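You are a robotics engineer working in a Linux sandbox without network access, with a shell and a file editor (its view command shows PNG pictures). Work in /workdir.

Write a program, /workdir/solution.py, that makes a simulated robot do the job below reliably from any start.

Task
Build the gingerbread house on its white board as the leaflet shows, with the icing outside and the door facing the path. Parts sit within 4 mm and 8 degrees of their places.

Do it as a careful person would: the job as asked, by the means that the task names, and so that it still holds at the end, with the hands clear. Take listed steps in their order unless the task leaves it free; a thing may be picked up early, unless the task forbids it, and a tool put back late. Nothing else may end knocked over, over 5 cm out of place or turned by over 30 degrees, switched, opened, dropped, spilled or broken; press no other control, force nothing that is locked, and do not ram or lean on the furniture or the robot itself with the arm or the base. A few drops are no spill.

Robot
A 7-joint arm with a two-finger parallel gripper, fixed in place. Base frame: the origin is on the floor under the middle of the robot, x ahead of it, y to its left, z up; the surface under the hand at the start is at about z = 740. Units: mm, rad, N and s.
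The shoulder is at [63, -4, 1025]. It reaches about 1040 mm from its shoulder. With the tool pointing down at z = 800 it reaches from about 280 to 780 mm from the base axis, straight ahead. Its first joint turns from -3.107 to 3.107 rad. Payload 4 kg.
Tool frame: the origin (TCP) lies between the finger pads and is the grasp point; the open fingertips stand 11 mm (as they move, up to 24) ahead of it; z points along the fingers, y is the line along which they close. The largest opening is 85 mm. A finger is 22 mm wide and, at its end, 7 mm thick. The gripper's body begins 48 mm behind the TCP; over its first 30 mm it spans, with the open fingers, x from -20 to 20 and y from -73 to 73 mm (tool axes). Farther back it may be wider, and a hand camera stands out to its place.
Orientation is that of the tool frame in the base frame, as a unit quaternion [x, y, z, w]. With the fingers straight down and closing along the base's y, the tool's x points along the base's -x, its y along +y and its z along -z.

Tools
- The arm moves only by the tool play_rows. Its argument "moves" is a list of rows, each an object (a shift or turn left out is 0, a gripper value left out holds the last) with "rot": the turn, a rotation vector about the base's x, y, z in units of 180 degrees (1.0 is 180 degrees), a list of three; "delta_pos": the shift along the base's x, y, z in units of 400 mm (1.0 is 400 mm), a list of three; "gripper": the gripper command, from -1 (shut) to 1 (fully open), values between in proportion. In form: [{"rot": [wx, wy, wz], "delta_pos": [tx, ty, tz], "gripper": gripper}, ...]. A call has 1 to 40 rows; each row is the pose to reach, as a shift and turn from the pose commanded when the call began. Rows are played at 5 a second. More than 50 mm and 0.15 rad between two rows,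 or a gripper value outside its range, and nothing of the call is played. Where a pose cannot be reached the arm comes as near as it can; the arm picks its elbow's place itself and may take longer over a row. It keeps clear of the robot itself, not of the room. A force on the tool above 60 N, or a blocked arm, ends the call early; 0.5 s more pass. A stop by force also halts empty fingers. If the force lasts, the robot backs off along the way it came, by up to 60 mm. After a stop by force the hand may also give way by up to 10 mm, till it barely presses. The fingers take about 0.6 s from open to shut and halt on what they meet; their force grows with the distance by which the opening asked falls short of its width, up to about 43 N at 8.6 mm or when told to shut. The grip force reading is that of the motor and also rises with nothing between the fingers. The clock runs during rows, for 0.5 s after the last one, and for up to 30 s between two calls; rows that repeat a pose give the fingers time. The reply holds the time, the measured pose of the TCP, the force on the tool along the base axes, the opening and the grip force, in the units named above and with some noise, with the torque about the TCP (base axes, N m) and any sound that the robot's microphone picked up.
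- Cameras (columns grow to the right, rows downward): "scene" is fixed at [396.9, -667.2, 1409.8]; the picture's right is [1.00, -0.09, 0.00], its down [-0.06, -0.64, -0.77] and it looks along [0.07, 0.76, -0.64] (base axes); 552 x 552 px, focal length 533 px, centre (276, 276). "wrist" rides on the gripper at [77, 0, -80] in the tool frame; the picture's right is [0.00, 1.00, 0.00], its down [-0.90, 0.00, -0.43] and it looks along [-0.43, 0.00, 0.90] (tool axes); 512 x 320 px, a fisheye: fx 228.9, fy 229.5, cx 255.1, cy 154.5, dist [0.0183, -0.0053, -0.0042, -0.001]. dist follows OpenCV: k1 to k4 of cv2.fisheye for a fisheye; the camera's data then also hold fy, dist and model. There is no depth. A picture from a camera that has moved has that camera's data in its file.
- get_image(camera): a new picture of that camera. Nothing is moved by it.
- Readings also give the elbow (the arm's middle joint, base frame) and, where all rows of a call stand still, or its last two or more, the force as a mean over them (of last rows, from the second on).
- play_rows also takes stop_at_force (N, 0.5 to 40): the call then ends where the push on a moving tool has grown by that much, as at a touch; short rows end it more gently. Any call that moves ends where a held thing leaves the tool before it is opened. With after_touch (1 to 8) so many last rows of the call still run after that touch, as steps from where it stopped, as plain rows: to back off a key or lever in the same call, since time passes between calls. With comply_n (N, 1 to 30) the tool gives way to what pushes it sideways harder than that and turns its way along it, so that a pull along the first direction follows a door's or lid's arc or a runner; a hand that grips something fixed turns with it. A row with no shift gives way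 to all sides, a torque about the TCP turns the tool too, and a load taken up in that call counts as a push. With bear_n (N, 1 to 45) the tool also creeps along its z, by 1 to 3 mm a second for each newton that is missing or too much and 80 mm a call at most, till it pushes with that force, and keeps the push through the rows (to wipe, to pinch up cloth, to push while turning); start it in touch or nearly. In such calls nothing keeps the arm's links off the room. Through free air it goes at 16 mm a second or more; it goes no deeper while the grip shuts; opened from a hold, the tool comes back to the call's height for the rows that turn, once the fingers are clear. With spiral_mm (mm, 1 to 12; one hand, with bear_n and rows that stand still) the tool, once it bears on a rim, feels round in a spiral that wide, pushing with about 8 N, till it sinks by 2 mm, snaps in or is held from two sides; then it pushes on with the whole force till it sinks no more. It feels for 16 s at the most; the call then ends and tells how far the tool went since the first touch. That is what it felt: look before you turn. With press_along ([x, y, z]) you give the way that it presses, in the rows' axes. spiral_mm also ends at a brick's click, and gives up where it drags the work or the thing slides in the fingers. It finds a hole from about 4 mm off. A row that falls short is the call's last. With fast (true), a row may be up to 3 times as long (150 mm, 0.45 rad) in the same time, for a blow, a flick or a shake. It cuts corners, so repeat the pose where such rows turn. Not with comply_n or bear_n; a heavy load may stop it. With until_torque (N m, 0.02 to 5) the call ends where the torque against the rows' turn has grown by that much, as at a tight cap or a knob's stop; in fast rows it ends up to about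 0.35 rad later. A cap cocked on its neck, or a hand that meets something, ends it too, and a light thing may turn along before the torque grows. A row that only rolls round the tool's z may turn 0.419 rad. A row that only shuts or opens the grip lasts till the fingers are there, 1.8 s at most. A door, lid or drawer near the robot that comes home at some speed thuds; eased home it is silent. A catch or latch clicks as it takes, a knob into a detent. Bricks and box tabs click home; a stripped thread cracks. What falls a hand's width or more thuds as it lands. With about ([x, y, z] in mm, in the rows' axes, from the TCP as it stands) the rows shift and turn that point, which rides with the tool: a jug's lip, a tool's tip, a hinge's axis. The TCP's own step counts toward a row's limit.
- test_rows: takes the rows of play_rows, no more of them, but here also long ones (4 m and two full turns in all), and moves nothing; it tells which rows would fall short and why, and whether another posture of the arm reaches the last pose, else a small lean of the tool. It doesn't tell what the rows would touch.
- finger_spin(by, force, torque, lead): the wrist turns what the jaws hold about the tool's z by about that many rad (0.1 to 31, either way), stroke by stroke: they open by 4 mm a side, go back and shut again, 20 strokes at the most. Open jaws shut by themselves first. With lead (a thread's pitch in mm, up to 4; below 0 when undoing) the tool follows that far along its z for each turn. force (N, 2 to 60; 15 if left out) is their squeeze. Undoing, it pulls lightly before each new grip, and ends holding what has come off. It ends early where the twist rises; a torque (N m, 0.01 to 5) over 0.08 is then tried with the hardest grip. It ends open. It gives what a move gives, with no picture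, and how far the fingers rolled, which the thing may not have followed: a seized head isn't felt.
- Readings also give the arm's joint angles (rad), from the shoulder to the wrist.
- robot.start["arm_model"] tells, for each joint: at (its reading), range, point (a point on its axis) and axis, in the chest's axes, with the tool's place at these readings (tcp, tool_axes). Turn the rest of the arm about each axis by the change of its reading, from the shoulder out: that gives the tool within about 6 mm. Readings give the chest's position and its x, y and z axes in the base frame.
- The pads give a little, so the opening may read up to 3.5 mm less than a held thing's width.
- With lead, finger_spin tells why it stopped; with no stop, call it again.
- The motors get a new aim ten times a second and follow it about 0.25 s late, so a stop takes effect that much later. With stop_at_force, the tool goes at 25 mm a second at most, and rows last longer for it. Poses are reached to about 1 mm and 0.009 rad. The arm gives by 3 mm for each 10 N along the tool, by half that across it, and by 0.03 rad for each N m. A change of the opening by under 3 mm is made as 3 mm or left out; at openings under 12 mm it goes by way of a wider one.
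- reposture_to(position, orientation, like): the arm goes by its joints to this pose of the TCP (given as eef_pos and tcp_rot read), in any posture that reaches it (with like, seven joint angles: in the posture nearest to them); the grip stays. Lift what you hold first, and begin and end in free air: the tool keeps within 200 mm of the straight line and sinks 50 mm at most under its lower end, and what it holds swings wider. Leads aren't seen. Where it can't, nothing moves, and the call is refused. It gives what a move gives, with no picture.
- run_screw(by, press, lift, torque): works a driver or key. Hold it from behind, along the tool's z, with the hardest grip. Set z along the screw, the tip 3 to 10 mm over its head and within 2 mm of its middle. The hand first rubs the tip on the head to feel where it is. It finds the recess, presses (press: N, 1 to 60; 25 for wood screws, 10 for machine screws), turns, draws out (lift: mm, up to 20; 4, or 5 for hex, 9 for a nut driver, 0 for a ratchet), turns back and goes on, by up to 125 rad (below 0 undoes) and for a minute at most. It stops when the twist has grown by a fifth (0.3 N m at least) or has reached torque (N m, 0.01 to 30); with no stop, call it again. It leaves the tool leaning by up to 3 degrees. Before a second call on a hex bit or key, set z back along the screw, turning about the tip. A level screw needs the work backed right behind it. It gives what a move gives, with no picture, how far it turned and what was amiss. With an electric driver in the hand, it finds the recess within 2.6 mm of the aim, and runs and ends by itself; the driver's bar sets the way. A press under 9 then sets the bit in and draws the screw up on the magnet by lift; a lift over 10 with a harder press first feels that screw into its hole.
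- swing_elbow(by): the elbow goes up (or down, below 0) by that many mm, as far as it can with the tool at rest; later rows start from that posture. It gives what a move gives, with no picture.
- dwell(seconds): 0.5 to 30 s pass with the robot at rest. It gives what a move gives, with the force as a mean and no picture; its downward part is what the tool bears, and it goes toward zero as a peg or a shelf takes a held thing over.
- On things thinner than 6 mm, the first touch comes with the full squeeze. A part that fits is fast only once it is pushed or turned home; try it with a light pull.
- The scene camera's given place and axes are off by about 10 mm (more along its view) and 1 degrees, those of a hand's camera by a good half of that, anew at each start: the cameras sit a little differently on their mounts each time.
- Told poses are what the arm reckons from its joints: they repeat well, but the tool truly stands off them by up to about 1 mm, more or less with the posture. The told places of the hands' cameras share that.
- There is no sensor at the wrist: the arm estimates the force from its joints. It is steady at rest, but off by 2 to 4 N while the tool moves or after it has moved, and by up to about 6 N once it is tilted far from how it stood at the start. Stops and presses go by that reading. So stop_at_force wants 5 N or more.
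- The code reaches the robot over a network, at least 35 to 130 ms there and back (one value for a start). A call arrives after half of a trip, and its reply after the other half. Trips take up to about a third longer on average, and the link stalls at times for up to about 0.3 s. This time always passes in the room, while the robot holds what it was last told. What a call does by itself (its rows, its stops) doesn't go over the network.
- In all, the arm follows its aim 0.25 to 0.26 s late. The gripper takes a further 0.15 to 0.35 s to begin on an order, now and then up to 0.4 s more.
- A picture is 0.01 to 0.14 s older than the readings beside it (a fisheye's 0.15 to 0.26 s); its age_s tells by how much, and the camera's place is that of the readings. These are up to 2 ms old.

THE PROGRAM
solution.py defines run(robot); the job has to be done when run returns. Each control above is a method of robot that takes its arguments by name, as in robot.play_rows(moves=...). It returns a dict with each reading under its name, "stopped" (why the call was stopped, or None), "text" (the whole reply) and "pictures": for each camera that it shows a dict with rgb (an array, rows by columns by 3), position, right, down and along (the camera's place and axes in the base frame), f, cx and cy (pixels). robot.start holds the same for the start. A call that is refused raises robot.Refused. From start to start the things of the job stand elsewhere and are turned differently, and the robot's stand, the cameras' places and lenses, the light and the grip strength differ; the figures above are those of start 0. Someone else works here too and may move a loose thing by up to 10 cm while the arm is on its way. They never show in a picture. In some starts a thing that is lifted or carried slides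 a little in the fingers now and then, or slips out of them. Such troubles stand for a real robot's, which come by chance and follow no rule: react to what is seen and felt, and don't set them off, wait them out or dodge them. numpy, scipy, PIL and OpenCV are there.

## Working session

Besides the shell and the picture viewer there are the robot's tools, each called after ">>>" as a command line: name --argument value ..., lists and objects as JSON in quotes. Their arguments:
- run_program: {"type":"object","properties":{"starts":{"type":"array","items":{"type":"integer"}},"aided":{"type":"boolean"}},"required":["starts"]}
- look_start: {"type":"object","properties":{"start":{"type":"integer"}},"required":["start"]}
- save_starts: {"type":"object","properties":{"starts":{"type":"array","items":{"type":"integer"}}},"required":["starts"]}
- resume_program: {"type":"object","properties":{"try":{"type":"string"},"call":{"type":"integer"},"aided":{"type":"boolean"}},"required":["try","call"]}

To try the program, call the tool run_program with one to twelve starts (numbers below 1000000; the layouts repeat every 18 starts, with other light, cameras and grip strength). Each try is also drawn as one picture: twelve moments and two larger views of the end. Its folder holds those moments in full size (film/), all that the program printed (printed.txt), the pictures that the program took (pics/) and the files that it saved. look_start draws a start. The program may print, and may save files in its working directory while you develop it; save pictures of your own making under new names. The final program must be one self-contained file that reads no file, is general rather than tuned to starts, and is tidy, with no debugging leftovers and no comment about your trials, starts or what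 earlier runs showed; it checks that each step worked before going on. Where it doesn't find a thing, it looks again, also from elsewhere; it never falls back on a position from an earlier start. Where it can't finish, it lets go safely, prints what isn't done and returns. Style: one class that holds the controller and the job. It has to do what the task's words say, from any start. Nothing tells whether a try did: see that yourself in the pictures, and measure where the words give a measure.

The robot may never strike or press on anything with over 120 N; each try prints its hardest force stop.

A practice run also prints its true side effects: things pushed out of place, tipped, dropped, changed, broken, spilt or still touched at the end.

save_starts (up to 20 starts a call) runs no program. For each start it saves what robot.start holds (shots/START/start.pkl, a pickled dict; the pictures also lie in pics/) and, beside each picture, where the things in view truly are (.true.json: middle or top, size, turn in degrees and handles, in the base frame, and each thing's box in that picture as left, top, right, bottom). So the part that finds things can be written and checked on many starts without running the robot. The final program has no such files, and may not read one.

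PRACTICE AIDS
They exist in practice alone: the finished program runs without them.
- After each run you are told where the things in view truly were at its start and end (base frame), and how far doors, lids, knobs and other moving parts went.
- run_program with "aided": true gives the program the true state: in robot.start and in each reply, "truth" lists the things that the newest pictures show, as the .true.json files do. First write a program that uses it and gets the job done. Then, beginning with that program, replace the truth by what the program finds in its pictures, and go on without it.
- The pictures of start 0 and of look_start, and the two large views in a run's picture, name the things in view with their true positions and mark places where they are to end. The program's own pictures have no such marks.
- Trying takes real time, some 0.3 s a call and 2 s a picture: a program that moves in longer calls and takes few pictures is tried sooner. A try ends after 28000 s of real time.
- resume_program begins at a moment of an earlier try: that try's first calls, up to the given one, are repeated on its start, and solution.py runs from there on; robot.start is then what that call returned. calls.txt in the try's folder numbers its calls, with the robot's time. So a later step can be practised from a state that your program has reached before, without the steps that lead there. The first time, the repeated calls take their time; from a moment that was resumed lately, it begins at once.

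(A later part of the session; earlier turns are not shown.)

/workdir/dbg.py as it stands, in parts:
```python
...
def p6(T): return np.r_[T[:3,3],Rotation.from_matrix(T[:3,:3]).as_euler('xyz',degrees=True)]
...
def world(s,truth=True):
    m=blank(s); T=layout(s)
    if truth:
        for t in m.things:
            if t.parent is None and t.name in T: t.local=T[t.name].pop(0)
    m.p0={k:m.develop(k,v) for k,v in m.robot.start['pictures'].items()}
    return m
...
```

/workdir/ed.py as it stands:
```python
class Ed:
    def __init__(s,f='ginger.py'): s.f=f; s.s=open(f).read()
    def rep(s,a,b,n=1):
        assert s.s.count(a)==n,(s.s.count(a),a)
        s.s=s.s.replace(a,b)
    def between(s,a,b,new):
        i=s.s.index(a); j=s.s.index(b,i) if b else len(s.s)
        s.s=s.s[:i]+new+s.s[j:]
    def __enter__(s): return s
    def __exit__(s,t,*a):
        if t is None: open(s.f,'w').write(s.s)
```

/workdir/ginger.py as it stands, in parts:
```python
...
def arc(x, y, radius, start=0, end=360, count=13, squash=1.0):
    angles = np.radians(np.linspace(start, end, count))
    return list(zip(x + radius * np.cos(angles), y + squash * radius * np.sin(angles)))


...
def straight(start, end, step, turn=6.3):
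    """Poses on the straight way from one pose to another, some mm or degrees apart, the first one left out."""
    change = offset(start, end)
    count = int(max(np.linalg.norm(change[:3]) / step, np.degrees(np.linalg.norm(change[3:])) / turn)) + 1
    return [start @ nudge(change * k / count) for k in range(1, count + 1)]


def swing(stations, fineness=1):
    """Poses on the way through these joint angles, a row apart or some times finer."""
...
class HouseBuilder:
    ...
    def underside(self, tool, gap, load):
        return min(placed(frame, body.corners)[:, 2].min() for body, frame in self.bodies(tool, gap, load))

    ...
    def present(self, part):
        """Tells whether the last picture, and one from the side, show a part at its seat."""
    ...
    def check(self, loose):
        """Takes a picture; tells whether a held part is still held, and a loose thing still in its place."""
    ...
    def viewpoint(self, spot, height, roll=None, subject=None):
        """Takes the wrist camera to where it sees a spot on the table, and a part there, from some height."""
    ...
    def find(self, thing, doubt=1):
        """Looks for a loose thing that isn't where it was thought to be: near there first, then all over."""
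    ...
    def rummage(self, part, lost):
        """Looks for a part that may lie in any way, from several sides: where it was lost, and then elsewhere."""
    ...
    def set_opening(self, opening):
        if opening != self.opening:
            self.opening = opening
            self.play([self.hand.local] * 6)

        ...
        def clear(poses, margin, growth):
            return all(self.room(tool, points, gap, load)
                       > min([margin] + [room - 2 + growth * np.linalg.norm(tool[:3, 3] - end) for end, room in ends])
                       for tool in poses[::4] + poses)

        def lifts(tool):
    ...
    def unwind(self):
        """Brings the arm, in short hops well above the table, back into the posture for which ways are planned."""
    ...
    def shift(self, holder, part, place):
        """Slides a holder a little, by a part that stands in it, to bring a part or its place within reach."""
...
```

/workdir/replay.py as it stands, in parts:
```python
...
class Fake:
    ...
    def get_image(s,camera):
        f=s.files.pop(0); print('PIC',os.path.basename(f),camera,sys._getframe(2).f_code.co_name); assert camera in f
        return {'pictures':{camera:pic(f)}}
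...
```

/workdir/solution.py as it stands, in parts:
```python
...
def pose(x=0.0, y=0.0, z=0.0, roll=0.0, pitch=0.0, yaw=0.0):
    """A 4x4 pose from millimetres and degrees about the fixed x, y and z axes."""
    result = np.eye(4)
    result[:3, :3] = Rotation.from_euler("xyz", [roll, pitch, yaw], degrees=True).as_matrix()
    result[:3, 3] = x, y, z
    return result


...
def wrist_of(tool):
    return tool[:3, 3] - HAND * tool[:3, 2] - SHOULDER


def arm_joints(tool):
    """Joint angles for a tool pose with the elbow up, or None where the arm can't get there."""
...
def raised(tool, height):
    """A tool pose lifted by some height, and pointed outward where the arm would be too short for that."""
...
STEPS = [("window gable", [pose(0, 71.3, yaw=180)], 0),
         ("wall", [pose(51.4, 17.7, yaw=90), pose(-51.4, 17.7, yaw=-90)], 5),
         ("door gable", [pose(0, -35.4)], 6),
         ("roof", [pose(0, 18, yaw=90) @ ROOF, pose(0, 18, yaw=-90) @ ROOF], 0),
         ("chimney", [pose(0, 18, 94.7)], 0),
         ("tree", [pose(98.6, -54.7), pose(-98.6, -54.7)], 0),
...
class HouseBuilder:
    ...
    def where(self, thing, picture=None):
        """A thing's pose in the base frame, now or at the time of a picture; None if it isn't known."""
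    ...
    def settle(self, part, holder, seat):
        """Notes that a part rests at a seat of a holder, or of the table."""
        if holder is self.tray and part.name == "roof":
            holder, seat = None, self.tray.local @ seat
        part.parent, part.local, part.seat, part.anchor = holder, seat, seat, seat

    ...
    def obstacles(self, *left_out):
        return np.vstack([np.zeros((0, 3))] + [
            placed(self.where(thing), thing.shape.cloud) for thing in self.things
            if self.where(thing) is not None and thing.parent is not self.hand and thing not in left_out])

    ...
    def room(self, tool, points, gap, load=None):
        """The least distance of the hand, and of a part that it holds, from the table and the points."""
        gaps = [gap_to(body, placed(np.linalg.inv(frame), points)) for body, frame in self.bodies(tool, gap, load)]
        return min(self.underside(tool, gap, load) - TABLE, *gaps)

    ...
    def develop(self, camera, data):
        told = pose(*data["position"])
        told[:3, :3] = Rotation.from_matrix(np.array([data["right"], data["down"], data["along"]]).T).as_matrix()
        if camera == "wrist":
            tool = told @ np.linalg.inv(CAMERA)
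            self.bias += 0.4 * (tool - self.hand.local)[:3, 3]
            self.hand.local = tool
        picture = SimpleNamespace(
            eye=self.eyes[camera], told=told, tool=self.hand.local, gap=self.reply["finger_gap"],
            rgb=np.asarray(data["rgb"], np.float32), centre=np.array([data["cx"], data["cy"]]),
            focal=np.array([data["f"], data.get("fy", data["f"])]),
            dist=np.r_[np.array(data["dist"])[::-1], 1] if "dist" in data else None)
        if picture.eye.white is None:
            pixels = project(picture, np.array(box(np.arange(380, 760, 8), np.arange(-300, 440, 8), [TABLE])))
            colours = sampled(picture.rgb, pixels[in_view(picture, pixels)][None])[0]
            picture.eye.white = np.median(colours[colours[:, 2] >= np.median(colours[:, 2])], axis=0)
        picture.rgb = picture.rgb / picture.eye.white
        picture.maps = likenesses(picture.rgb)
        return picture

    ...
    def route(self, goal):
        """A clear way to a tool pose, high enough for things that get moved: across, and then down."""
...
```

View /workdir/runs/059_start10/film.png

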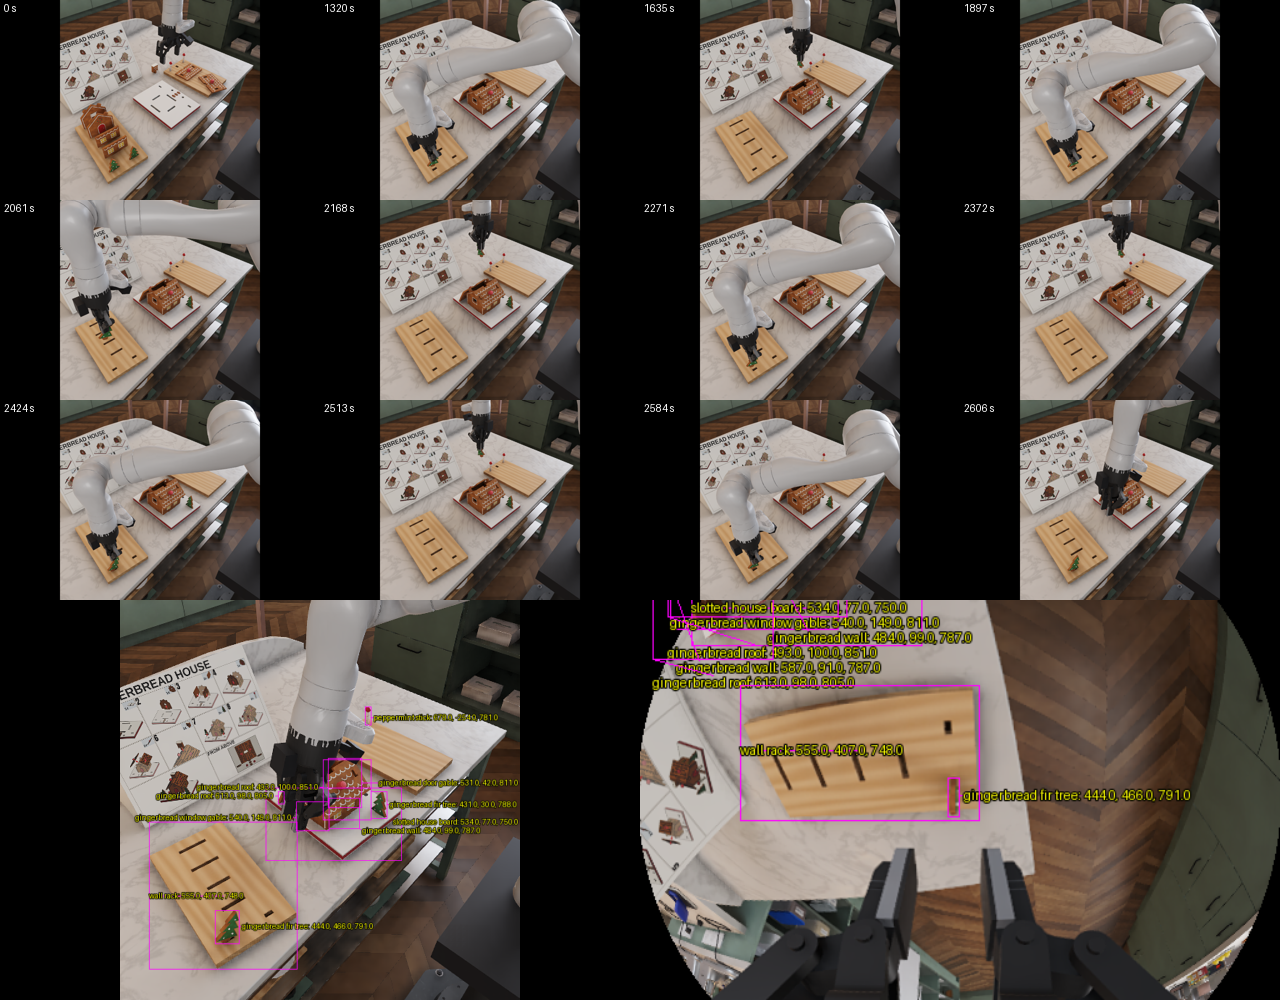

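```bash
cd /workdir && awk '/SABOTAGE chimney/{f=1} f' runs/059_start10/dev.txt | grep -v "  side\|iced\|choose" | head -130 | cut -c1-175
```

```text
   SABOTAGE chimney 22.23 53.51
#97 c212 t=351 put wrist real=396 q=[-0.1  1.1  0.2  0.5 -0.2  1.6 -1.4]
   dropped chimney
#98 c215 t=358 recover wrist real=401 q=[-0.2  0.4  0.2  1.7 -0.4  1.1 -1.3]
   track board 0.78 0.78 [ 0.03  0.73  0.72 -0.17 -0.    0.13]
   present chimney 0.48 0.91 [ 1.51 -1.58 11.16  0.12 -3.27 -0.46]
#100 c219 t=366 rummage wrist real=409 q=[-0.4  0.9  0.3  0.7 -0.5  1.5 -1.5]
#101 c222 t=381 rummage wrist real=420 q=[ 0.1  0.9 -0.2  0.8  0.4  1.5  1.5]
   track tray 0.69 0.68 [ 0.68 -0.71 -0.34  0.06 -0.05  0.04]
   track rack 0.00 0.00 [-0.    0.    0.11 -0.21 -0.05  0.  ]
   track board 0.83 0.84 [ 0.77 -0.82 -1.83  0.04  0.17 -0.58]
   tumbled chimney [742.92 -98.79 740.19  -0.01   0.04  86.64] 2.17 0.94 [742.92 -98.79 740.19  -0.01   0.04  86.64]
   carry chimney 5.60 [ -0.   0.  62. 180.   0. 180.] [535.57  94.58 852.92  -0.03   0.07  -5.22]
#103 c227 t=419 approach wrist real=479 q=[-0.1  1.1  0.2  0.4 -0.2  1.6 -1.4]
   track chimney 0.94 0.96 [ 0.29  0.43  0.17 -0.01 -0.07  2.32]
#105 c230 t=421 approach wrist real=482 q=[-0.1  1.1  0.2  0.6 -0.2  1.4 -1.4]
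   track chimney 0.93 0.94 [-0.18  0.01 -0.12 -0.02 -0.02 -1.02]
#107 c234 t=425 reach wrist real=485 q=[-0.1  1.2  0.1  0.7 -0.1  1.3 -1.4]
   track chimney 0.91 0.95 [-0.06 -0.14  0.14 -0.03  0.03 -0.53]
   gripped chimney 18.00 39.30 [-0.17 -0.23 -0.84 -0.07  0.02 -0.48]
#109 c237 t=428 grip wrist real=488 q=[-0.1  1.2  0.1  0.7 -0.1  1.3 -1.4]
#110 c239 t=429 take wrist real=490 q=[-0.1  1.1  0.2  0.6 -0.1  1.4 -1.4]
#112 c242 t=437 approach wrist real=498 q=[ 0.1  0.5 -0.1  1.4  0.1  1.2 -0.4]
   track board 0.84 0.79 [-0.62  0.64  1.83  0.02  0.25  0.45]
#114 c245 t=440 approach wrist real=502 q=[ 0.1  0.5 -0.1  1.5  0.1  1.2 -0.4]
   track board 0.81 0.79 [ 0.14 -0.01 -0.47 -0.    0.04  0.03]
#116 c249 t=444 put wrist real=507 q=[ 0.1  0.5 -0.1  1.5  0.1  1.1 -0.4]
   track board 0.84 0.80 [-0.09 -0.07 -0.07 -0.05 -0.06  0.01]
   entry chimney [ 0.18  0.08 27.93 -0.36 -0.2  -0.04]
   sunk chimney [ 0.59  0.08  0.36  0.42 -0.21 -0.05] [-0.2 -0.1  0.7]
#118 c255 t=454 release wrist real=519 q=[ 0.1  0.5 -0.1  1.5  0.1  1.2 -0.4]
   track board 0.80 0.86 [ 0.1  -0.41  0.18  0.07 -0.01 -0.06]
   present chimney 0.88 0.96 [ 0.47 -0.74  0.58 -0.89  0.41  0.89]
   carry tree 6.24 [  0.  -0.  58. 180.   0.  -0.] [430.53  30.55 760.19   0.01   0.28  -4.8 ]
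#120 c259 t=465 approach wrist real=528 q=[ 0.9  0.6  0.2  1.3 -0.1  1.2 -2.5]
   track rack 0.90 0.67 [-0.08 -0.06  0.49 -0.26 -0.02  0.14]
#121 c261 t=468 approach wrist real=530 q=[ 0.9  0.7  0.2  1.5 -0.1  1.  -2.5]
   track rack 0.88 0.69 [-0.64  0.08 -0.17  0.   -0.05 -0.01]
#122 c264 t=471 reach wrist real=533 q=[ 0.9  0.8  0.2  1.5 -0.2  0.9 -2.4]
   track rack 0.80 0.71 [ 0.43 -0.2   0.17  0.02  0.01 -0.02]
   gripped tree 6.80 39.10 [-0.38 -0.14 -0.17 -0.11  0.05 -0.09]
#123 c266 t=473 grip wrist real=536 q=[ 0.9  0.8  0.2  1.5 -0.2  0.9 -2.4]
#124 c268 t=475 take wrist real=538 q=[ 0.9  0.7  0.2  1.5 -0.2  1.  -2.5]
   SABOTAGE tree 24.06 50.74
#126 c275 t=484 put wrist real=547 q=[ 0.9  0.6  0.2  1.5 -0.1  1.1 -2.5]
   dropped tree
#127 c278 t=489 recover wrist real=551 q=[ 0.6  0.2  0.2  1.9 -0.3  0.8 -2.1]
   track rack 0.77 0.63 [-0.17  0.08 -0.32  0.08  0.04 -0.03]
   present tree 0.29 0.34 [-0.09 -0.42  0.02  0.55 -0.   -0.06]
#129 c281 t=493 recover wrist real=554 q=[ 0.3  0.2  0.4  2.  -0.1  0.9 -1.9]
   track board 0.67 0.59 [-0.69  0.6   0.36 -0.03 -0.39 -0.11]
   present tree 0.02 0.30 [-0.01  0.02  0.   -0.    0.   -0.  ]
#131 c285 t=503 rummage wrist real=563 q=[ 0.4  0.7 -0.   1.2 -0.2  1.4 -1.1]
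#132 c288 t=516 rummage wrist real=572 q=[ 1.   0.8 -0.6  1.1  0.6  1.5  0.8]
   track tray 0.96 0.50 [ 1.16 -6.46 -0.14 -0.01 -0.03  3.8 ]
   track rack 0.69 0.85 [ 0.01  0.11  0.06  0.01 -0.06  0.39]
   track board 0.86 0.69 [ 1.42 -1.56 -0.26 -0.02  0.08 -0.12]
   tumbled tree [411.97 373.12 765.07  -0.8    0.5  -99.68] 1.96 0.79 [411.97 373.12 765.07  -0.8    0.5  -99.68]
   carry tree 4.42 [  0.  -0.  58. 180.   0.  -0.] [431.    29.93 759.8   -0.04  -0.03  -5.02]
#134 c293 t=550 approach wrist real=608 q=[ 1.   0.6  0.3  1.4 -0.2  1.2 -2.4]
   track tree 0.86 0.80 [ 0.09 -0.4   0.72 -0.04 -0.01  0.68]
#136 c296 t=554 approach wrist real=614 q=[ 1.   0.7  0.3  1.5 -0.2  1.  -2.4]
   track tree 0.82 0.85 [-0.29 -0.44  1.02 -0.22 -0.16  0.13]
#138 c300 t=558 reach wrist real=618 q=[ 0.9  0.7  0.2  1.6 -0.2  0.9 -2.3]
   track tree 0.78 0.89 [ 0.66 -0.22  0.54 -0.02  0.03 -0.55]
   gripped tree 6.80 39.60 [-1.49  0.2   0.71 -0.22  0.48 -0.8 ]
#140 c303 t=561 grip wrist real=622 q=[ 0.9  0.7  0.2  1.6 -0.2  0.9 -2.3]
#141 c305 t=562 take wrist real=625 q=[ 1.   0.7  0.3  1.5 -0.2  1.  -2.3]
#143 c308 t=571 approach wrist real=636 q=[ 0.2  0.2  0.1  1.8 -0.   1.1 -0.2]
   track board 0.90 0.83 [-1.65  1.18 -0.43 -0.01  0.03  0.28]
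#145 c311 t=575 approach wrist real=642 q=[ 0.2  0.4  0.1  2.1 -0.1  0.7 -0.1]
   track board 0.88 0.82 [ 0.07  0.09  0.08 -0.06 -0.15  0.  ]
#147 c315 t=578 put wrist real=648 q=[ 0.2  0.5  0.1  2.1 -0.1  0.6 -0.1]
   track board 0.91 0.81 [ 0.07 -0.26  0.25  0.01  0.04  0.03]
   entry tree [-0.33  0.13 13.11 -0.14 -0.02  0.4 ]
   relax [-4.4  0.9  7.3] [-0.38  0.03  2.49 -0.02  0.35 -0.07]
   sunk tree [ 0.11 -0.04  1.49  0.02  0.35 -0.18] [-3.   0.5  0.4]
#149 c322 t=588 release wrist real=660 q=[ 0.2  0.4  0.1  2.  -0.1  0.7 -0.1]
   track board 0.86 0.73 [ 0.11  0.21 -0.18  0.03 -0.09 -0.02]
   present tree 1.00 0.72 [-0.66 -0.1   0.09 -0.04 -0.11 -0.02]
   carry tree 8.28 [  0.  -0.  58. 180.   0.  -0.] [626.48  14.49 759.95  -0.08  -0.21  -4.73]
#151 c326 t=597 approach wrist real=668 q=[ 1.   0.8  0.4  1.  -0.3  1.4 -2.5]
   track rack 0.62 0.74 [ 1.71  0.02  0.71 -0.16  0.03 -0.32]
#152 c328 t=599 approach wrist real=670 q=[ 1.   0.9  0.4  1.1 -0.3  1.2 -2.5]
   track rack 0.83 0.78 [-1.62 -0.42  0.17 -0.13 -0.02 -0.02]
#153 c331 t=603 reach wrist real=674 q=[ 1.   0.9  0.3  1.2 -0.3  1.1 -2.4]
   track rack 0.78 0.79 [ 0.96 -0.31  1.12  0.21  0.04 -0.  ]
   gripped tree 6.80 39.60 [-1.54  0.14  0.56 -0.13 -0.09 -0.16]
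#154 c333 t=605 grip wrist real=677 q=[ 1.   0.9  0.3  1.2 -0.3  1.1 -2.4]
#155 c335 t=606 take wrist real=679 q=[ 1.   0.9  0.4  1.1 -0.3  1.2 -2.5]
   SABOTAGE tree 13.38 52.34
#157 c342 t=615 put wrist real=688 q=[ 1.   0.9  0.4  1.  -0.3  1.3 -2.5]
   dropped tree
#158 c345 t=620 recover wrist real=692 q=[ 0.9  0.4  0.3  1.8 -0.4  0.9 -2.2]
   track rack 0.80 0.74 [-0.14 -2.75 -0.37  0.21 -0.18  0.07]
   present tree 0.78 0.59 [ 0.02 -0.01  0.    0.23 -0.    0.  ]
   carry tree 8.67 [  0.  -0.  58. 180.   0.  -0.] [626.48  14.49 759.95  -0.08  -0.21  -4.73]
#160 c348 t=623 approach wrist real=696 q=[ 1.1  0.8  0.4  1.  -0.3  1.4 -2.5]
   track rack 0.72 0.69 [ 0.31  1.83  0.39 -0.29  0.18 -0.  ]
#161 c350 t=625 approach wrist real=698 q=[ 1.   0.9  0.4  1.1 -0.3  1.2 -2.5]
   track rack 0.75 0.66 [-0.26  0.24 -0.82  0.04 -0.07  0.14]
#162 c353 t=629 reach wrist real=701 q=[ 1.1  0.9  0.4  1.2 -0.3  1.1 -2.5]
   track rack 0.62 0.70 [-0.92 -0.24 -1.58  0.1   0.01  0.02]
   gripped tree 6.80 39.30 [ 0.77  0.24 -0.91 -0.21  0.26  0.08]
#163 c355 t=632 grip wrist real=703 q=[ 1.1  0.9  0.4  1.2 -0.3  1.1 -2.5]
#164 c357 t=633 take wrist real=706 q=[ 1.1  0.9  0.4  1.2 -0.3  1.1 -2.5]
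#166 c360 t=640 approach wrist real=715 q=[ 0.   0.6  0.   1.1 -0.   1.4 -0.1]
   track board 0.89 0.75 [ 0.68  0.22 -0.11  0.09  0.32 -0.05]
#168 c363 t=644 approach wrist real=723 q=[ 0.   0.8  0.   1.3 -0.   1.  -0.1]
   track board 0.35 0.37 [ 8.66 -0.51  0.51  0.03 -0.12  0.19]
#170 c366 t=649 find wrist real=733 q=[ 0.1  0.6  0.1  1.2 -0.1  1.4 -0.3]
   search board 0.40 0.40 [542.64  76.53 760.06   0.03   0.02  -4.72]
   track board 0.46 0.51 [-0.26  0.    0.46 -0.05 -0.14  0.21]
#171 c368 t=657 find wrist real=750 q=[ 0.2  0.4  0.1  1.3  0.1  1.1 -0.4]
   search board 0.21 0.43 [572.75  81.71 758.81   0.01  -0.01 -12.43]
   track board 0.46 0.56 [ 4.05  0.37  1.6  -0.16 -0.03 -0.13]
#172 c370 t=667 find wrist real=768 q=[-0.2  0.6  0.3  1.2 -0.1  1.2 -0.3]
   search board 0.29 0.38 [ 491.01  -84.33  760.23    0.01    0.01 -172.02]
   track board 0.42 0.35 [-6.22 -7.92  0.23 -0.02 -0.12  4.02]
#173 c372 t=678 find wrist real=789 q=[ 0.7  0.7 -0.   1.   0.1  1.3 -0.4]
   search board 0.35 0.42 [535.98 113.53 759.48  -0.01   0.18 175.44]
   track board 0.50 0.58 [-0.38  0.26  0.04 -0.08 -0.3   0.27]
#174 c374 t=688 approach wrist real=807 q=[ 0.   0.7  0.   1.1 -0.   1.4 -0.1]
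   track board 0.44 0.51 [ 2.01  0.08  2.51 -0.02  0.17 -0.47]
#176 c377 t=693 find wrist real=815 q=[ 0.1  0.6  0.1  1.2 -0.   1.4 -0.3]
   search board 0.33 0.42 [539.82  76.65 760.42  -0.04   0.06  -4.7 ]
   track board 0.44 0.52 [ 1.67 -0.37  1.66  0.04  0.31 -0.14]
#177 c379 t=701 find wrist real=830 q=[ 0.2  0.4  0.1  1.3  0.1  1.1 -0.4]
   search board 0.18 0.43 [570.75  94.53 758.67  -0.02   0.01 -25.12]
   track board 0.52 0.55 [-1.36 -0.71  0.11  0.1   0.06  0.24]
```

```bash
cd /workdir && awk '/^#164 /{f=1} /^#170 /{f=0} f' runs/059_start10/dev.txt | cut -c1-175; sed -n 355,366p runs/059_start10/calls.txt
cat > probe.py <<'EOF'
import numpy as np
from PIL import Image
def run(robot):
    print({k:robot.start[k] for k in ('clock','eef_pos','tcp_rot','elbow','joint angles')})
    for c in ('scene','wrist'):
        o=robot.get_image(camera=c)
        for t in o.get('truth') or []:
            if any(w in t['name'] for w in ('roof','chim','tree')) and 'rack' not in t['name']: print(c,t['name'],t['centre'],t['yaw'],t['tilt'])
EOF
cp probe.py solution.py
```

```text
#164 c357 t=633 take wrist real=706 q=[ 1.1  0.9  0.4  1.2 -0.3  1.1 -2.5]
   side 0.69 [ 13.65  -0.65 -17.14   0.11   1.07  -0.39]
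   choose tree [0.21 0.24 0.22 0.21 0.17 0.25] False [ -1.27  -0.81 -27.54   0.32  -0.74  -0.06]
#166 c360 t=640 approach wrist real=715 q=[ 0.   0.6  0.   1.1 -0.   1.4 -0.1]
   track board 0.89 0.75 [ 0.68  0.22 -0.11  0.09  0.32 -0.05]
   side 0.73 [ 13.36  -3.42 -16.65  -0.03   1.04  -0.51]
   choose tree [0.29 0.31 0.29 0.28 0.24 0.23] False [ 2.66 -1.1   0.61  0.23 -3.46  0.15]
#168 c363 t=644 approach wrist real=723 q=[ 0.   0.8  0.   1.3 -0.   1.  -0.1]
   choose wall [0.16 0.25 0.22 0.2  0.16] False [ 1.61 -0.08 -0.58  0.15  4.45 -0.03]
   choose roof [0.1  0.28 0.17] False [-1.46 -3.21 -1.9   0.68  0.78 -0.69]
   track board 0.35 0.37 [ 8.66 -0.51  0.51  0.03 -0.12  0.19]
   side 0.61 [ 13.51  -6.83 -16.85  -0.21   1.06  -0.51]
   side 0.62 [ 12.06 -13.47 -16.43  -0.6    1.14  -0.49]
   choose tree [0.12 0.39  nan 0.05 0.07 0.1 ] False [-1.35 -1.77 -4.64 -0.33  0.82 -0.67]
355 631.7 s get_image
356 633.3 s play_rows
357 633.4 s get_image
358 633.4 s get_image
359 640.0 s play_rows
360 640.1 s get_image
361 640.7 s get_image
362 643.9 s play_rows
363 644.0 s get_image
364 644.8 s get_image
365 649.1 s play_rows
366 649.2 s get_image
```

>>> resume_program --try "059_start10" --call 361 --aided true

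```text
start 10: the program ran to its end; ended at 641 s after 2 calls; force stops 0; side effects: wj tree0 is still touched; picture: runs/060_start10/film.png
truly, at the start (base frame, mm): slotted house board middle [534.0, 77.0, 750.0], turned -5.0 degrees; gingerbread window gable middle [674.0, 384.0, 807.0], turned -101.0 degrees; gingerbread door gable middle [615.0, 396.0, 807.0], turned -101.0 degrees; gingerbread wall middle [556.0, 407.0, 783.0], turned -101.0 degrees; gingerbread roof middle [594.0, -193.0, 768.0], turned -91.0 degrees; gingerbread fir tree middle [447.0, 472.0, 784.0], turned -101.0 degrees; peppermint stick middle [680.0, -134.0, 781.0], turned -91.0 degrees; gingerbread wall middle [498.0, 419.0, 783.0], turned -101.0 degrees; gingerbread roof middle [444.0, -196.0, 768.0], turned -26.0 degrees; gingerbread fir tree middle [430.0, 390.0, 784.0], turned -101.0 degrees; peppermint stick middle [678.0, -254.0, 781.0], turned -91.0 degrees; gingerbread chimney middle [749.0, -77.0, 767.0], turned -95.0 degrees; roof rack middle [554.0, -192.0, 748.0], turned -91.0 degrees; leaflet middle [885.0, 202.0, 873.0], turned -94.0 degrees; wall rack middle [556.0, 407.0, 748.0], turned -101.0 degrees
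truly, at the end (base frame, mm): slotted house board middle [534.0, 77.0, 750.0], turned -5.0 degrees; gingerbread window gable middle [540.0, 148.0, 811.0], turned 175.0 degrees; gingerbread door gable middle [531.0, 42.0, 811.0], turned -5.0 degrees; gingerbread wall middle [484.0, 99.0, 787.0], turned -95.0 degrees; gingerbread roof middle [494.0, 99.0, 851.0], turned -95.0 degrees; gingerbread fir tree middle [614.0, 14.0, 982.0], turned -5.0 degrees; peppermint stick middle [680.0, -134.0, 781.0], turned -91.0 degrees; gingerbread wall middle [587.0, 91.0, 787.0], turned 85.0 degrees; gingerbread roof middle [578.0, 91.0, 851.0], turned 85.0 degrees; gingerbread fir tree middle [431.0, 30.0, 788.0], turned -5.0 degrees; peppermint stick middle [678.0, -254.0, 781.0], turned -91.0 degrees; gingerbread chimney middle [536.0, 95.0, 882.0], turned -5.0 degrees; roof rack middle [554.0, -192.0, 748.0], turned -91.0 degrees; leaflet middle [885.0, 202.0, 873.0], turned -94.0 degrees
{'clock': 640.7, 'eef_pos': [627.5, 12.6, 1002.1], 'tcp_rot': [0.999, -0.045, 0.004, -0.001], 'elbow': [315.0, 5.0, 1360.0], 'joint angles': [0.042, 0.649, 0.044, 1.075, -0.028, 1.41, -0.093]}
scene gingerbread roof [494.0, 99.0, 851.0] -95.0 40
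scene gingerbread fir tree [614.0, 14.0, 982.0] -5.0 0
scene gingerbread roof [578.0, 91.0, 851.0] 85.0 40
scene gingerbread fir tree [431.0, 30.0, 788.0] -5.0 0
scene gingerbread chimney [536.0, 95.0, 882.0] -5.0 0
wrist gingerbread roof [494.0, 99.0, 851.0] -95.0 40
wrist gingerbread fir tree [613.0, 14.0, 982.0] -5.0 0
wrist gingerbread roof [578.0, 91.0, 851.0] 85.0 40
wrist gingerbread fir tree [431.0, 30.0, 788.0] -5.0 0
wrist gingerbread chimney [536.0, 95.0, 882.0] -5.0 0
```

```bash
cd /workdir && cp old/solution_058.py solution.py && cat > t82.py <<'EOF'
from dbg import *
b=world(4); b.say=lambda *a:print(*a)
for t in b.things: print(t.name,None if t.local is None else p6(t.local).round())
S={s[0]:s for s in STEPS}
def put(n,k,i): 
    p=[t for t in b.parts if t.name==n][k]; b.settle(p,b.board,S[n][1][i])
put('window gable',0,0);put('door gable',0,0);put('wall',0,0);put('wall',1,1)
put('roof',0,0)
print(p6(b.where(b.roofs[0])))
r=b.roofs[1]; tool=pose(619.34,-115.31,828.33,-177.52,0.71,-29.65); goal=pose(584.04,126.4,897.96,179.97,-39.18,-100.84)
r.parent=b.hand; r.local=np.linalg.inv(pose(0,0,33,180,0,90)); b.hand.local=tool
b.reply=dict(b.reply); b.reply['finger_gap']=18; b.reply['joint angles']=[0.2,1,0.9,1.4,-0.8,1.2,0.3]
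pts=b.obstacles()
print(b.room(tool,pts,18,r),b.room(goal,pts,18,r))
for name,t in (('start',tool),('goal',goal)):
    for h in range(0,241,30):
        l=raised(t,h) if h else t; j=arm_joints(l)
        print(name,h,round(b.room(l,pts,18,r),1),None if j is None else j.round(2),round(np.linalg.norm(wrist_of(l))))
print(b.route(goal) is not None)
EOF
python t82.py
```

```text
board [ 548.   51.  760.    0.    0. -100.]
rack [570. 365. 756.   0.   0. -82.]
tray [ 558. -235.  756.    0.    0.  -91.]
leaflet None
window gable [  0. 120.   0.   0.   0.   0.]
door gable [ 0. 60.  0.  0.  0.  0.]
wall [  0. -60.   0.   0.   0.   0.]
wall [0. 0. 0. 0. 0. 0.]
tree [ -42. -120.    0.    0.    0.    0.]
tree [  42. -120.    0.    0.    0.    0.]
roof [ 598. -236.  756.    0.    0.  -91.]
roof [ 441. -321.  756.    0.    0.   -1.]
chimney [ 766. -111.  740.    0.    0.  -83.]
stick [-60. 125. -10.   0.   0.   0.]
stick [ 60. 125. -10.   0.   0.   0.]
[559.87  14.64 842.84  40.     0.   -10.  ]
8.49842090706477 26.470928558709737
start 0 8.5 [-0.23  0.82  0.    1.33 -0.05  0.99 -0.26] 582
start 30 4.9 [-0.23  0.78  0.    1.3  -0.05  1.05 -0.26] 588
start 60 18.7 [-0.23  0.75  0.    1.27 -0.05  1.13 -0.27] 596
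start 90 30.0 [-0.23  0.72  0.    1.22 -0.05  1.2  -0.27] 606
start 120 40.0 [-0.23  0.7   0.    1.17 -0.05  1.28 -0.28] 616
start 150 40.0 [-0.23  0.68  0.    1.11 -0.05  1.36 -0.28] 628
start 180 40.0 [-0.23  0.66  0.    1.03 -0.05  1.45 -0.28] 641
start 210 40.0 [-0.23  0.66  0.    0.95 -0.05  1.54 -0.29] 656
start 240 40.0 [-0.23  0.66  0.    0.85 -0.05  1.63 -0.29] 671
goal 0 26.5 [ 0.52  0.99  0.    0.95  0.5   1.67 -2.35] 655
goal 30 40.0 [ 0.52  0.96  0.    0.92  0.51  1.72 -2.32] 661
goal 60 40.0 [ 0.52  0.94  0.    0.87  0.51  1.78 -2.28] 668
goal 90 40.0 [ 0.52  0.92  0.    0.82  0.52  1.85 -2.24] 676
goal 120 40.0 [ 0.52  0.91  0.    0.75  0.54  1.92 -2.2 ] 686
goal 150 40.0 [ 0.52  0.86  0.    0.72  0.54  1.94 -2.19] 689
goal 180 40.0 None 708
goal 210 40.0 None 721
goal 240 40.0 None 726
False
```

```bash
cd /workdir && awk '/SABOTAGE stick/{f=1} f' runs/059_start15/dev.txt | grep -v "  side\|iced\|track\|choose \(wall\|roof\|tree\|door\|window\|chim\)" | cut -c1-165 | sed 's/real=.*//' ; echo ======; awk '/SABOTAGE stick/{f=1} f' runs/059_start6/dev.txt | grep -v "  side\|iced\|track\|choose \(wall\|roof\|tree\|door\|window\|chim\)" | cut -c1-165 | sed 's/real=.*//' | head -64
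```

```text
   SABOTAGE stick 24.07 55.00
#209 c455 t=860 put wrist 
   dropped stick
#210 c458 t=865 recover wrist 
   choose stick [0.2  0.23 0.23 0.18 0.22 0.12 0.21 0.17 0.21 0.08 0.04 0.12 0.19 0.2 ] False [-1.04 -0.12 -2.81  1.52  3.82 -0.01]
   choose stick [0.12 0.13 0.15 0.15 0.15 0.1  0.09 0.15 0.11 0.05 0.15 0.14 0.14 0.16] False [-0.62  0.46 -2.88 10.24 -3.48  0.2 ]
   choose stick [0.72] False [ 0.2  -0.01  0.02  0.1   0.02  0.  ]
   present stick 0.51 0.49 [ 0.13 -0.26 -0.07  3.66  2.82 -0.01]
#212 c461 t=869 recover wrist 
   choose stick [0.22 0.2  0.19 0.25 0.27 0.2  0.22 0.21 0.23 0.11 0.19 0.11 0.26 0.05] False [ 0.26 -0.02  0.31  3.32  7.66  0.04]
   choose stick [0.17 0.16 0.22 0.15 0.2  0.18 0.16 0.18 0.2  0.19 0.16 0.18 0.18 0.11] False [-0.68 -0.37  6.01  2.13 -0.74 -0.09]
   present stick 0.31 0.65 [ 0.05  0.16  0.05 -2.57  0.39  0.02]
#214 c465 t=878 rummage wrist 
#215 c468 t=894 rummage wrist 
   tumbled stick [ 745.17 -145.06  756.51    5.26   -2.99  -19.51] 2.11 0.80 [ 745.17 -145.06  756.51    5.26   -2.99  -19.51]
   carry stick 1.58 [ -0.   -0.   76.5 180.    0.  -90. ] [613.52 -88.15 750.43   0.01  -0.07  -3.75]
#217 c473 t=935 approach wrist 
#219 c476 t=938 approach wrist 
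#221 c480 t=941 reach wrist 
   gripped stick 15.60 10.80 [-0.77 -0.31  0.4   0.13 -0.33  1.19]
#223 c483 t=944 grip wrist 
#224 c485 t=946 take wrist 
   choose stick [0.62] False [-0.08 -0.54 -0.15 -0.83  0.17 -0.  ]
#226 c488 t=950 approach wrist 
   choose stick [0.79] False [-0.35 -3.26 -1.23 -3.99  0.66  0.  ]
#228 c491 t=954 approach wrist 
   choose stick [0.66] False [-0.08  0.16 -0.62 -0.4   0.38 -0.  ]
#230 c495 t=958 put wrist 
   choose stick [0.67] False [ 0.38 -0.78 -1.01 -1.45  0.13 -0.  ]
   entry stick [-0.73  0.47 13.34 -0.06  0.02  0.3 ]
   relax [-0.8  0.7  7.7] [ 0.83  1.13  4.87 -0.2   0.18 -0.05]
#232 c500 t=964 sink wrist 
   choose stick [0.27 0.29 0.12 0.19 0.23 0.22] False [-1.76  0.13 -2.98 -0.31 -0.22 -0.  ]
   sunk stick [ 1.    0.49  4.12  0.42 -1.09 -0.11] [-0.3  0.2  0.8]
   relax [-0.8  1.1  6.2] [ 0.73  0.77  3.95 -0.05  0.31  0.01]
   relax [-0.4  1.6  5.9] [ 0.91  1.27  3.96 -0.22  0.31  0.01]
#234 c506 t=973 sink wrist 
   choose stick [0.27 0.28 0.21 0.19 0.22 0.19] False [-1.1   0.32 -2.4  -0.37 -0.77  0.  ]
   sunk stick [ 1.26  1.24  3.11  0.28 -0.45 -0.09] [-0.1  0.6  0.3]
   relax [-0.5  1.4  5.3] [ 0.17  1.07  3.03 -0.04  0.54  0.49]
   relax [0.7 0.5 3.6] [ 0.61  0.64  2.15 -0.14  0.14  0.01]
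#236 c512 t=982 sink wrist 
   choose stick [0.26 0.22 0.2  0.19 0.17 0.23] False [-1.17  0.29  0.12 -0.35 -0.8  -0.  ]
   sunk stick [ 0.8   0.72  2.69 -0.07  0.34 -0.55] [0.2 0.3 0. ]
#238 c516 t=987 release wrist 
   choose stick [0.11 0.14 0.23 0.22 0.19 0.2  0.23 0.27 0.16 0.13 0.22 0.18 0.17 0.17] False [ 0.87  0.05  0.35 -9.98  8.66 -0.26]
   choose stick [0.17 0.21 0.21 0.22 0.13 0.18 0.24 0.22 0.18 0.12 0.2  0.21 0.21 0.23] False [ 1.97  0.27  1.54 -5.69  0.42  0.28]
   present stick 0.37 0.62 [-0.18  0.07  0.02 -1.04 -2.73  0.02]
#240 c520 t=996 recover wrist 
   choose stick [0.36 0.34 0.32  nan 0.4   nan 0.42 0.22 0.34 0.24 0.25 0.25 0.41 0.25] False [-0.95 -0.17 -2.12 -2.06  3.07  0.02]
   choose stick [0.36 0.34 0.32  nan 0.4   nan 0.42 0.22 0.34 0.24 0.25 0.25 0.41 0.25] False [-0.95 -0.17 -2.12 -2.06  3.07  0.02]
   present stick 0.41 0.78 [ 0.02 -0.04 -0.01  0.5   0.18  0.  ]
#242 c524 t=1006 rummage wrist 
#243 c527 t=1018 rummage wrist 
   tumbled stick [615.67 -94.77 760.49 -12.88 -41.53 -64.78] 1.97 0.87 [615.67 -94.77 760.49 -12.88 -41.53 -64.78]
Stopped: the arm can't take the stick to its place.
Not done: stick, stick.
#245 c530 t=1051 run scene 
======
   SABOTAGE stick 18.94 51.81
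#191 c412 t=759 put wrist 
   dropped stick
#192 c415 t=764 recover wrist 
   choose stick [0.1  0.1  0.14 0.52 0.19 0.1  0.09 0.08 0.17 0.13 0.12 0.15 0.17 0.06] True [ 0.43 -0.74  2.68 14.04  6.31 -0.16]
   choose stick [0.26 0.08 0.17 0.3  0.14 0.18 0.09 0.07 0.1  0.14 0.11 0.12 0.12 0.13] False [ 0.85 -0.38 -3.08  0.37 -2.    0.05]
   choose stick [0.79] False [-0.02 -0.01 -0.02  0.37 -0.18  0.  ]
   present stick 0.42 0.71 [ 0.44 -0.73  2.69 13.91  6.35 -0.15]
#194 c418 t=768 recover wrist 
   choose stick [0.31 0.31 0.3  0.26 0.3  0.13 0.24 0.33 0.3  0.26 0.26 0.28 0.31 0.3 ] False [-1.71 -0.32  0.02 -5.89  1.93  0.16]
   choose stick [0.31 0.31 0.3  0.26 0.3  0.13 0.24 0.34 0.3  0.26 0.26 0.28 0.31 0.3 ] False [-1.72 -0.32  0.03 -5.85  1.95  0.16]
   present stick 0.42 0.58 [-0.02 -0.03  0.   -0.05 -0.25 -0.  ]
#196 c422 t=778 rummage wrist 
#197 c425 t=790 rummage wrist 
   tumbled stick [ 640.96 -211.58  756.68    1.34    6.77  109.17] 2.02 0.78 [ 640.96 -211.58  756.68    1.34    6.77  109.17]
   carry stick 0.23 [ -0.    0.   76.5 180.    0.  180. ] [568.13 -35.68 748.62  -0.07   0.32  19.05]
#199 c430 t=823 approach wrist 
#201 c433 t=826 approach wrist 
#203 c437 t=830 reach wrist 
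   gripped stick 15.50 9.90 [-0.35 -0.51 -0.41  0.41  0.26 -3.26]
#205 c440 t=832 grip wrist 
#206 c442 t=834 take wrist 
   choose stick [0.63] False [ 0.18 -0.49  0.15 -0.5  -0.24 -0.  ]
#208 c445 t=839 approach wrist 
   choose stick [0.63] False [ 0.68 -0.93  0.49 -0.86 -0.92 -0.  ]
#210 c448 t=842 approach wrist 
   choose stick [0.63] False [-0.06 -0.47  0.75 -0.54 -0.27  0.  ]
#212 c452 t=847 put wrist 
   choose stick [0.63] False [-0.21  0.03  0.87 -0.19 -0.29 -0.  ]
   entry stick [ 0.84  0.71 13.44  0.04 -0.08  0.39]
   short stopped in row 9: the force on the tool changed by as much as was asked; the commanded pose now lies on the row's line, as far along as the tool got [-0.7  
#214 c456 t=851 sink wrist 
   choose stick [0.51 0.48 0.18 0.2  0.18 0.19] False [ 0.66 -0.04  1.81 -0.3   0.34  0.  ]
   sunk stick [-0.46 -0.7  11.16 -0.19  0.27 -0.18] [-0.7  1.8  1.2]
   relax [0.8 2.3 6.1] [-1.   -0.36  3.34 -0.17 -0.03 -0.2 ]
   short stopped in row 7: the force on the tool changed by as much as was asked; the commanded pose now lies on the row's line, as far along as the tool got [-0.2  
#216 c461 t=860 sink wrist 
   choose stick [0.42 0.42 0.09 0.12 0.16 0.18] False [ 0.97  0.45 -1.9  -0.2   2.66  0.  ]
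   sunk stick [-1.09 -0.45 10.97 -0.08  0.41 -0.22] [-0.2  3.1 -0.8]
   relax [0.  0.5 6.1] [-0.77 -0.67  3.16 -0.12 -0.06  0.28]
   short stopped in row 7: the force on the tool changed by as much as was asked; the commanded pose now lies on the row's line, as far along as the tool got [-1.1  
#218 c466 t=869 sink wrist 
   choose stick [0.44 0.17 0.1  0.09 0.2  0.12] False [ 1.3   0.48  0.77 -0.3   1.39 -0.  ]
   sunk stick [-1.17 -0.49  9.52 -0.09  0.17  0.25] [-1.1  2.4  0. ]
#220 c470 t=874 approach wrist 
   choose stick [0.2  0.32 0.31 0.21 0.12 0.1 ] False [-0.75 -0.04  2.97  0.47 -2.3   0.01]
#222 c474 t=879 put wrist 
   choose stick [0.34 0.13 0.2  0.09 0.1  0.15] False [ 1.58  0.33  0.85 -0.38  1.17  0.  ]
   entry stick [-0.42 -0.84 16.19 -0.04  0.26 -0.75]
   short stopped in row 9: the force on the tool changed by as much as was asked; the commanded pose now lies on the row's line, as far along as the tool got [0.  1.
#224 c478 t=885 sink wrist 
   choose stick [0.18 0.15 0.15 0.19 0.24 0.16] False [  0.35   0.78 -18.88  -1.22   0.15   0.  ]
   sunk stick [-1.17 -1.47  2.56  0.64 -0.32 -0.36] [0.  1.5 0. ]
   relax [0.1 0.2 7.1] [-1.04 -0.48  3.59  0.03 -0.06  0.08]
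   relax [-1.   3.1  3.9] [-1.3  -0.32  1.84  0.09 -0.38  0.18]
#226 c484 t=894 sink wrist 
   choose stick [0.06 0.07 0.22 0.17 0.14 0.23] False [ -0.97  -0.83 -27.56   0.68  -2.7    0.01]
   sunk stick [-1.85  0.21  0.02 -0.49  0.27  0.29] [-0.7  4.   1. ]
#228 c488 t=900 release wrist 
   choose stick [0.03 0.08 0.04 0.04 0.09 0.18 0.06 0.06 0.07 0.04 0.07 0.28 0.08 0.09] False [ -0.54  -0.21   0.39   3.   -13.45   0.32]
   choose stick [0.03 0.08 0.04 0.04 0.09 0.18 0.06 0.06 0.07 0.04 0.07 0.28 0.08 0.09] False [ -0.54  -0.21   0.39   3.   -13.45   0.32]
   present stick 0.11 0.50 [ 0.02  0.07  0.    0.06  0.32 -0.  ]
#230 c492 t=909 recover wrist 
   choose stick [0.3  0.3  0.24 0.25 0.26 0.19 0.28 0.36 0.34 0.31 0.27 0.09 0.23 0.32] False [ -1.26  -0.39  -1.87 -10.36   1.53   0.41]
```

```bash
cd /workdir && python - <<'EOF'
from ed import Ed
with Ed() as e:
    e.between('''        def lifts(tool):''','''    def unwind(self):''','''        def lifts(tool, aside):
            found = [tool]
            for lifted in (raised(pose(*aside) @ tool, height) for height in range(30, 241, 30)):
                if arm_joints(lifted) is None or not clear(straight(found[-1], lifted, 10), 3, 0):
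                    break
                found.append(lifted)
            return [(30 * k + 4 * max(floor - self.underside(lifted, gap, load), 0), found[:k + 1])
                    for k, lifted in enumerate(found) if arm_joints(lifted) is not None]

        for asides in ([(0, 0)], [(0, 0)] + arc(0, 0, 20, end=315, count=8)):
            columns = (max((lifts(tool, aside) for aside in asides), key=len) for tool in (start, goal))
            pairs = sorted(itertools.product(*columns), key=lambda pair: pair[0][0] + pair[1][0])
            for margin, drawn_in, ((_, up), (_, down)) in itertools.product((22, 10), (0, 0.4, 0.8), pairs):
                crossing = [arm_joints(up[-1]), arm_joints(down[-1])]
                crossing[0][6] = np.unwrap([self.reply["joint angles"][6], crossing[0][6]])[1]
                if drawn_in:
                    crossing.insert(1, np.mean(crossing, 0) + drawn_in * np.array([0, -0.8, 0, 0.8, 0, 0, 0]))
                if crossing[1][3] < 2.4 and clear(swing(crossing, 3), margin, margin / 100):
                    return [[tool for a, b in zip(leg[:-1], leg[1:]) for tool in straight(a, b, 36)]
                            for leg in (up + up[-1:] + swing(crossing), down[::-1])]
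        return None

''')
    e.rep('''"""A clear way to a tool pose, high enough for things that get moved: across, and then down."""''',
          '''"""A clear way to a tool pose, high enough for things that get moved: up (aslant if need be), across, down."""''')
    e.rep('''        if share > 0.5 and share + likeness > 1.1 and coloured:
            part.lost = None
        return part.lost is None
''','''        return share > 0.5 and share + likeness > 1.1 and coloured
''')
    e.rep('''        if not (self.check(part.parent or part) and (part.parent is None or self.present(part))):
            self.recover(part, [(holder, seat)])
''','''        if self.check(part.parent or part) and (part.parent is None or self.present(part)):
            part.lost = None
        else:
            self.recover(part, [(holder, seat)])
''')
    e.between('''    def recover(self, part, seats):''','''    def shift(self, holder''','''    def seated(self, part):
        """Tells whether a part is at its seat; it takes two views from different sides to be sure of that."""
        def shown(roll):
            if not (self.viewpoint(self.where(part)[:2, 3], 280, roll, part) and self.check(part.parent)):
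                self.picture = self.find(part.parent)
            return self.present(part)

        roll = self.reply["joint angles"][6]
        return shown(roll) and any(shown(roll - np.copysign(turn, roll)) for turn in (1.6, 3.1))

    def recover(self, part, seats):
        """Looks for a part that has left the fingers: in these seats, and then wherever it may have fallen."""
        self.set_opening(max(self.opening, part.gap))
        for holder, seat in sorted(seats, key=lambda s: np.linalg.norm((self.where(s[0]) @ s[1])[:3, 3] - part.lost)):
            self.settle(part, holder, seat)
            if part.parent and self.seated(part):
                part.lost = None
                return
        self.rummage(part, part.lost)

''')
EOF
cat >> t82.py <<'EOF'
import time; t=time.time(); r=b.route(goal); print(time.time()-t); print([p6(x).round().tolist() for x in r[0][:4]],[p6(x).round().tolist() for x in r[1][-3:]])
EOF
python t82.py | tail -3; grep -n "\.lost" ginger.py
```

```text
True
1.6503701210021973
[[612.0, -122.0, 843.0, -178.0, 1.0, -30.0], [605.0, -129.0, 858.0, -178.0, 1.0, -30.0], [605.0, -129.0, 888.0, -178.0, 1.0, -30.0], [605.0, -129.0, 918.0, -178.0, 1.0, -30.0]] [[564.0, 126.0, 928.0, 180.0, -39.0, -101.0], [574.0, 126.0, 913.0, 180.0, -39.0, -101.0], [584.0, 126.0, 898.0, 180.0, -39.0, -101.0]]
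880:            part.lost = placed(self.where(part), part.shape.centre)
1435:            part.lost = placed(self.where(part), part.shape.centre)
1529:        part.lost = placed(self.where(part), part.shape.centre)
1539:            part.lost = None
1556:        for holder, seat in sorted(seats, key=lambda s: np.linalg.norm((self.where(s[0]) @ s[1])[:3, 3] - part.lost)):
1559:                part.lost = None
1561:        self.rummage(part, part.lost)
1635:                self.rummage(part, part.lost)
1641:        part.lost, before = placed(part.local, part.shape.centre), pinch.entry @ pose(z=-45)
1668:            part.lost = placed(self.where(part), part.shape.centre)
1746:            part.lost = placed(self.where(part), part.shape.centre)
1752:                if part.parent is not self.board or part.lost is not None or self.misplaced(part)]
```

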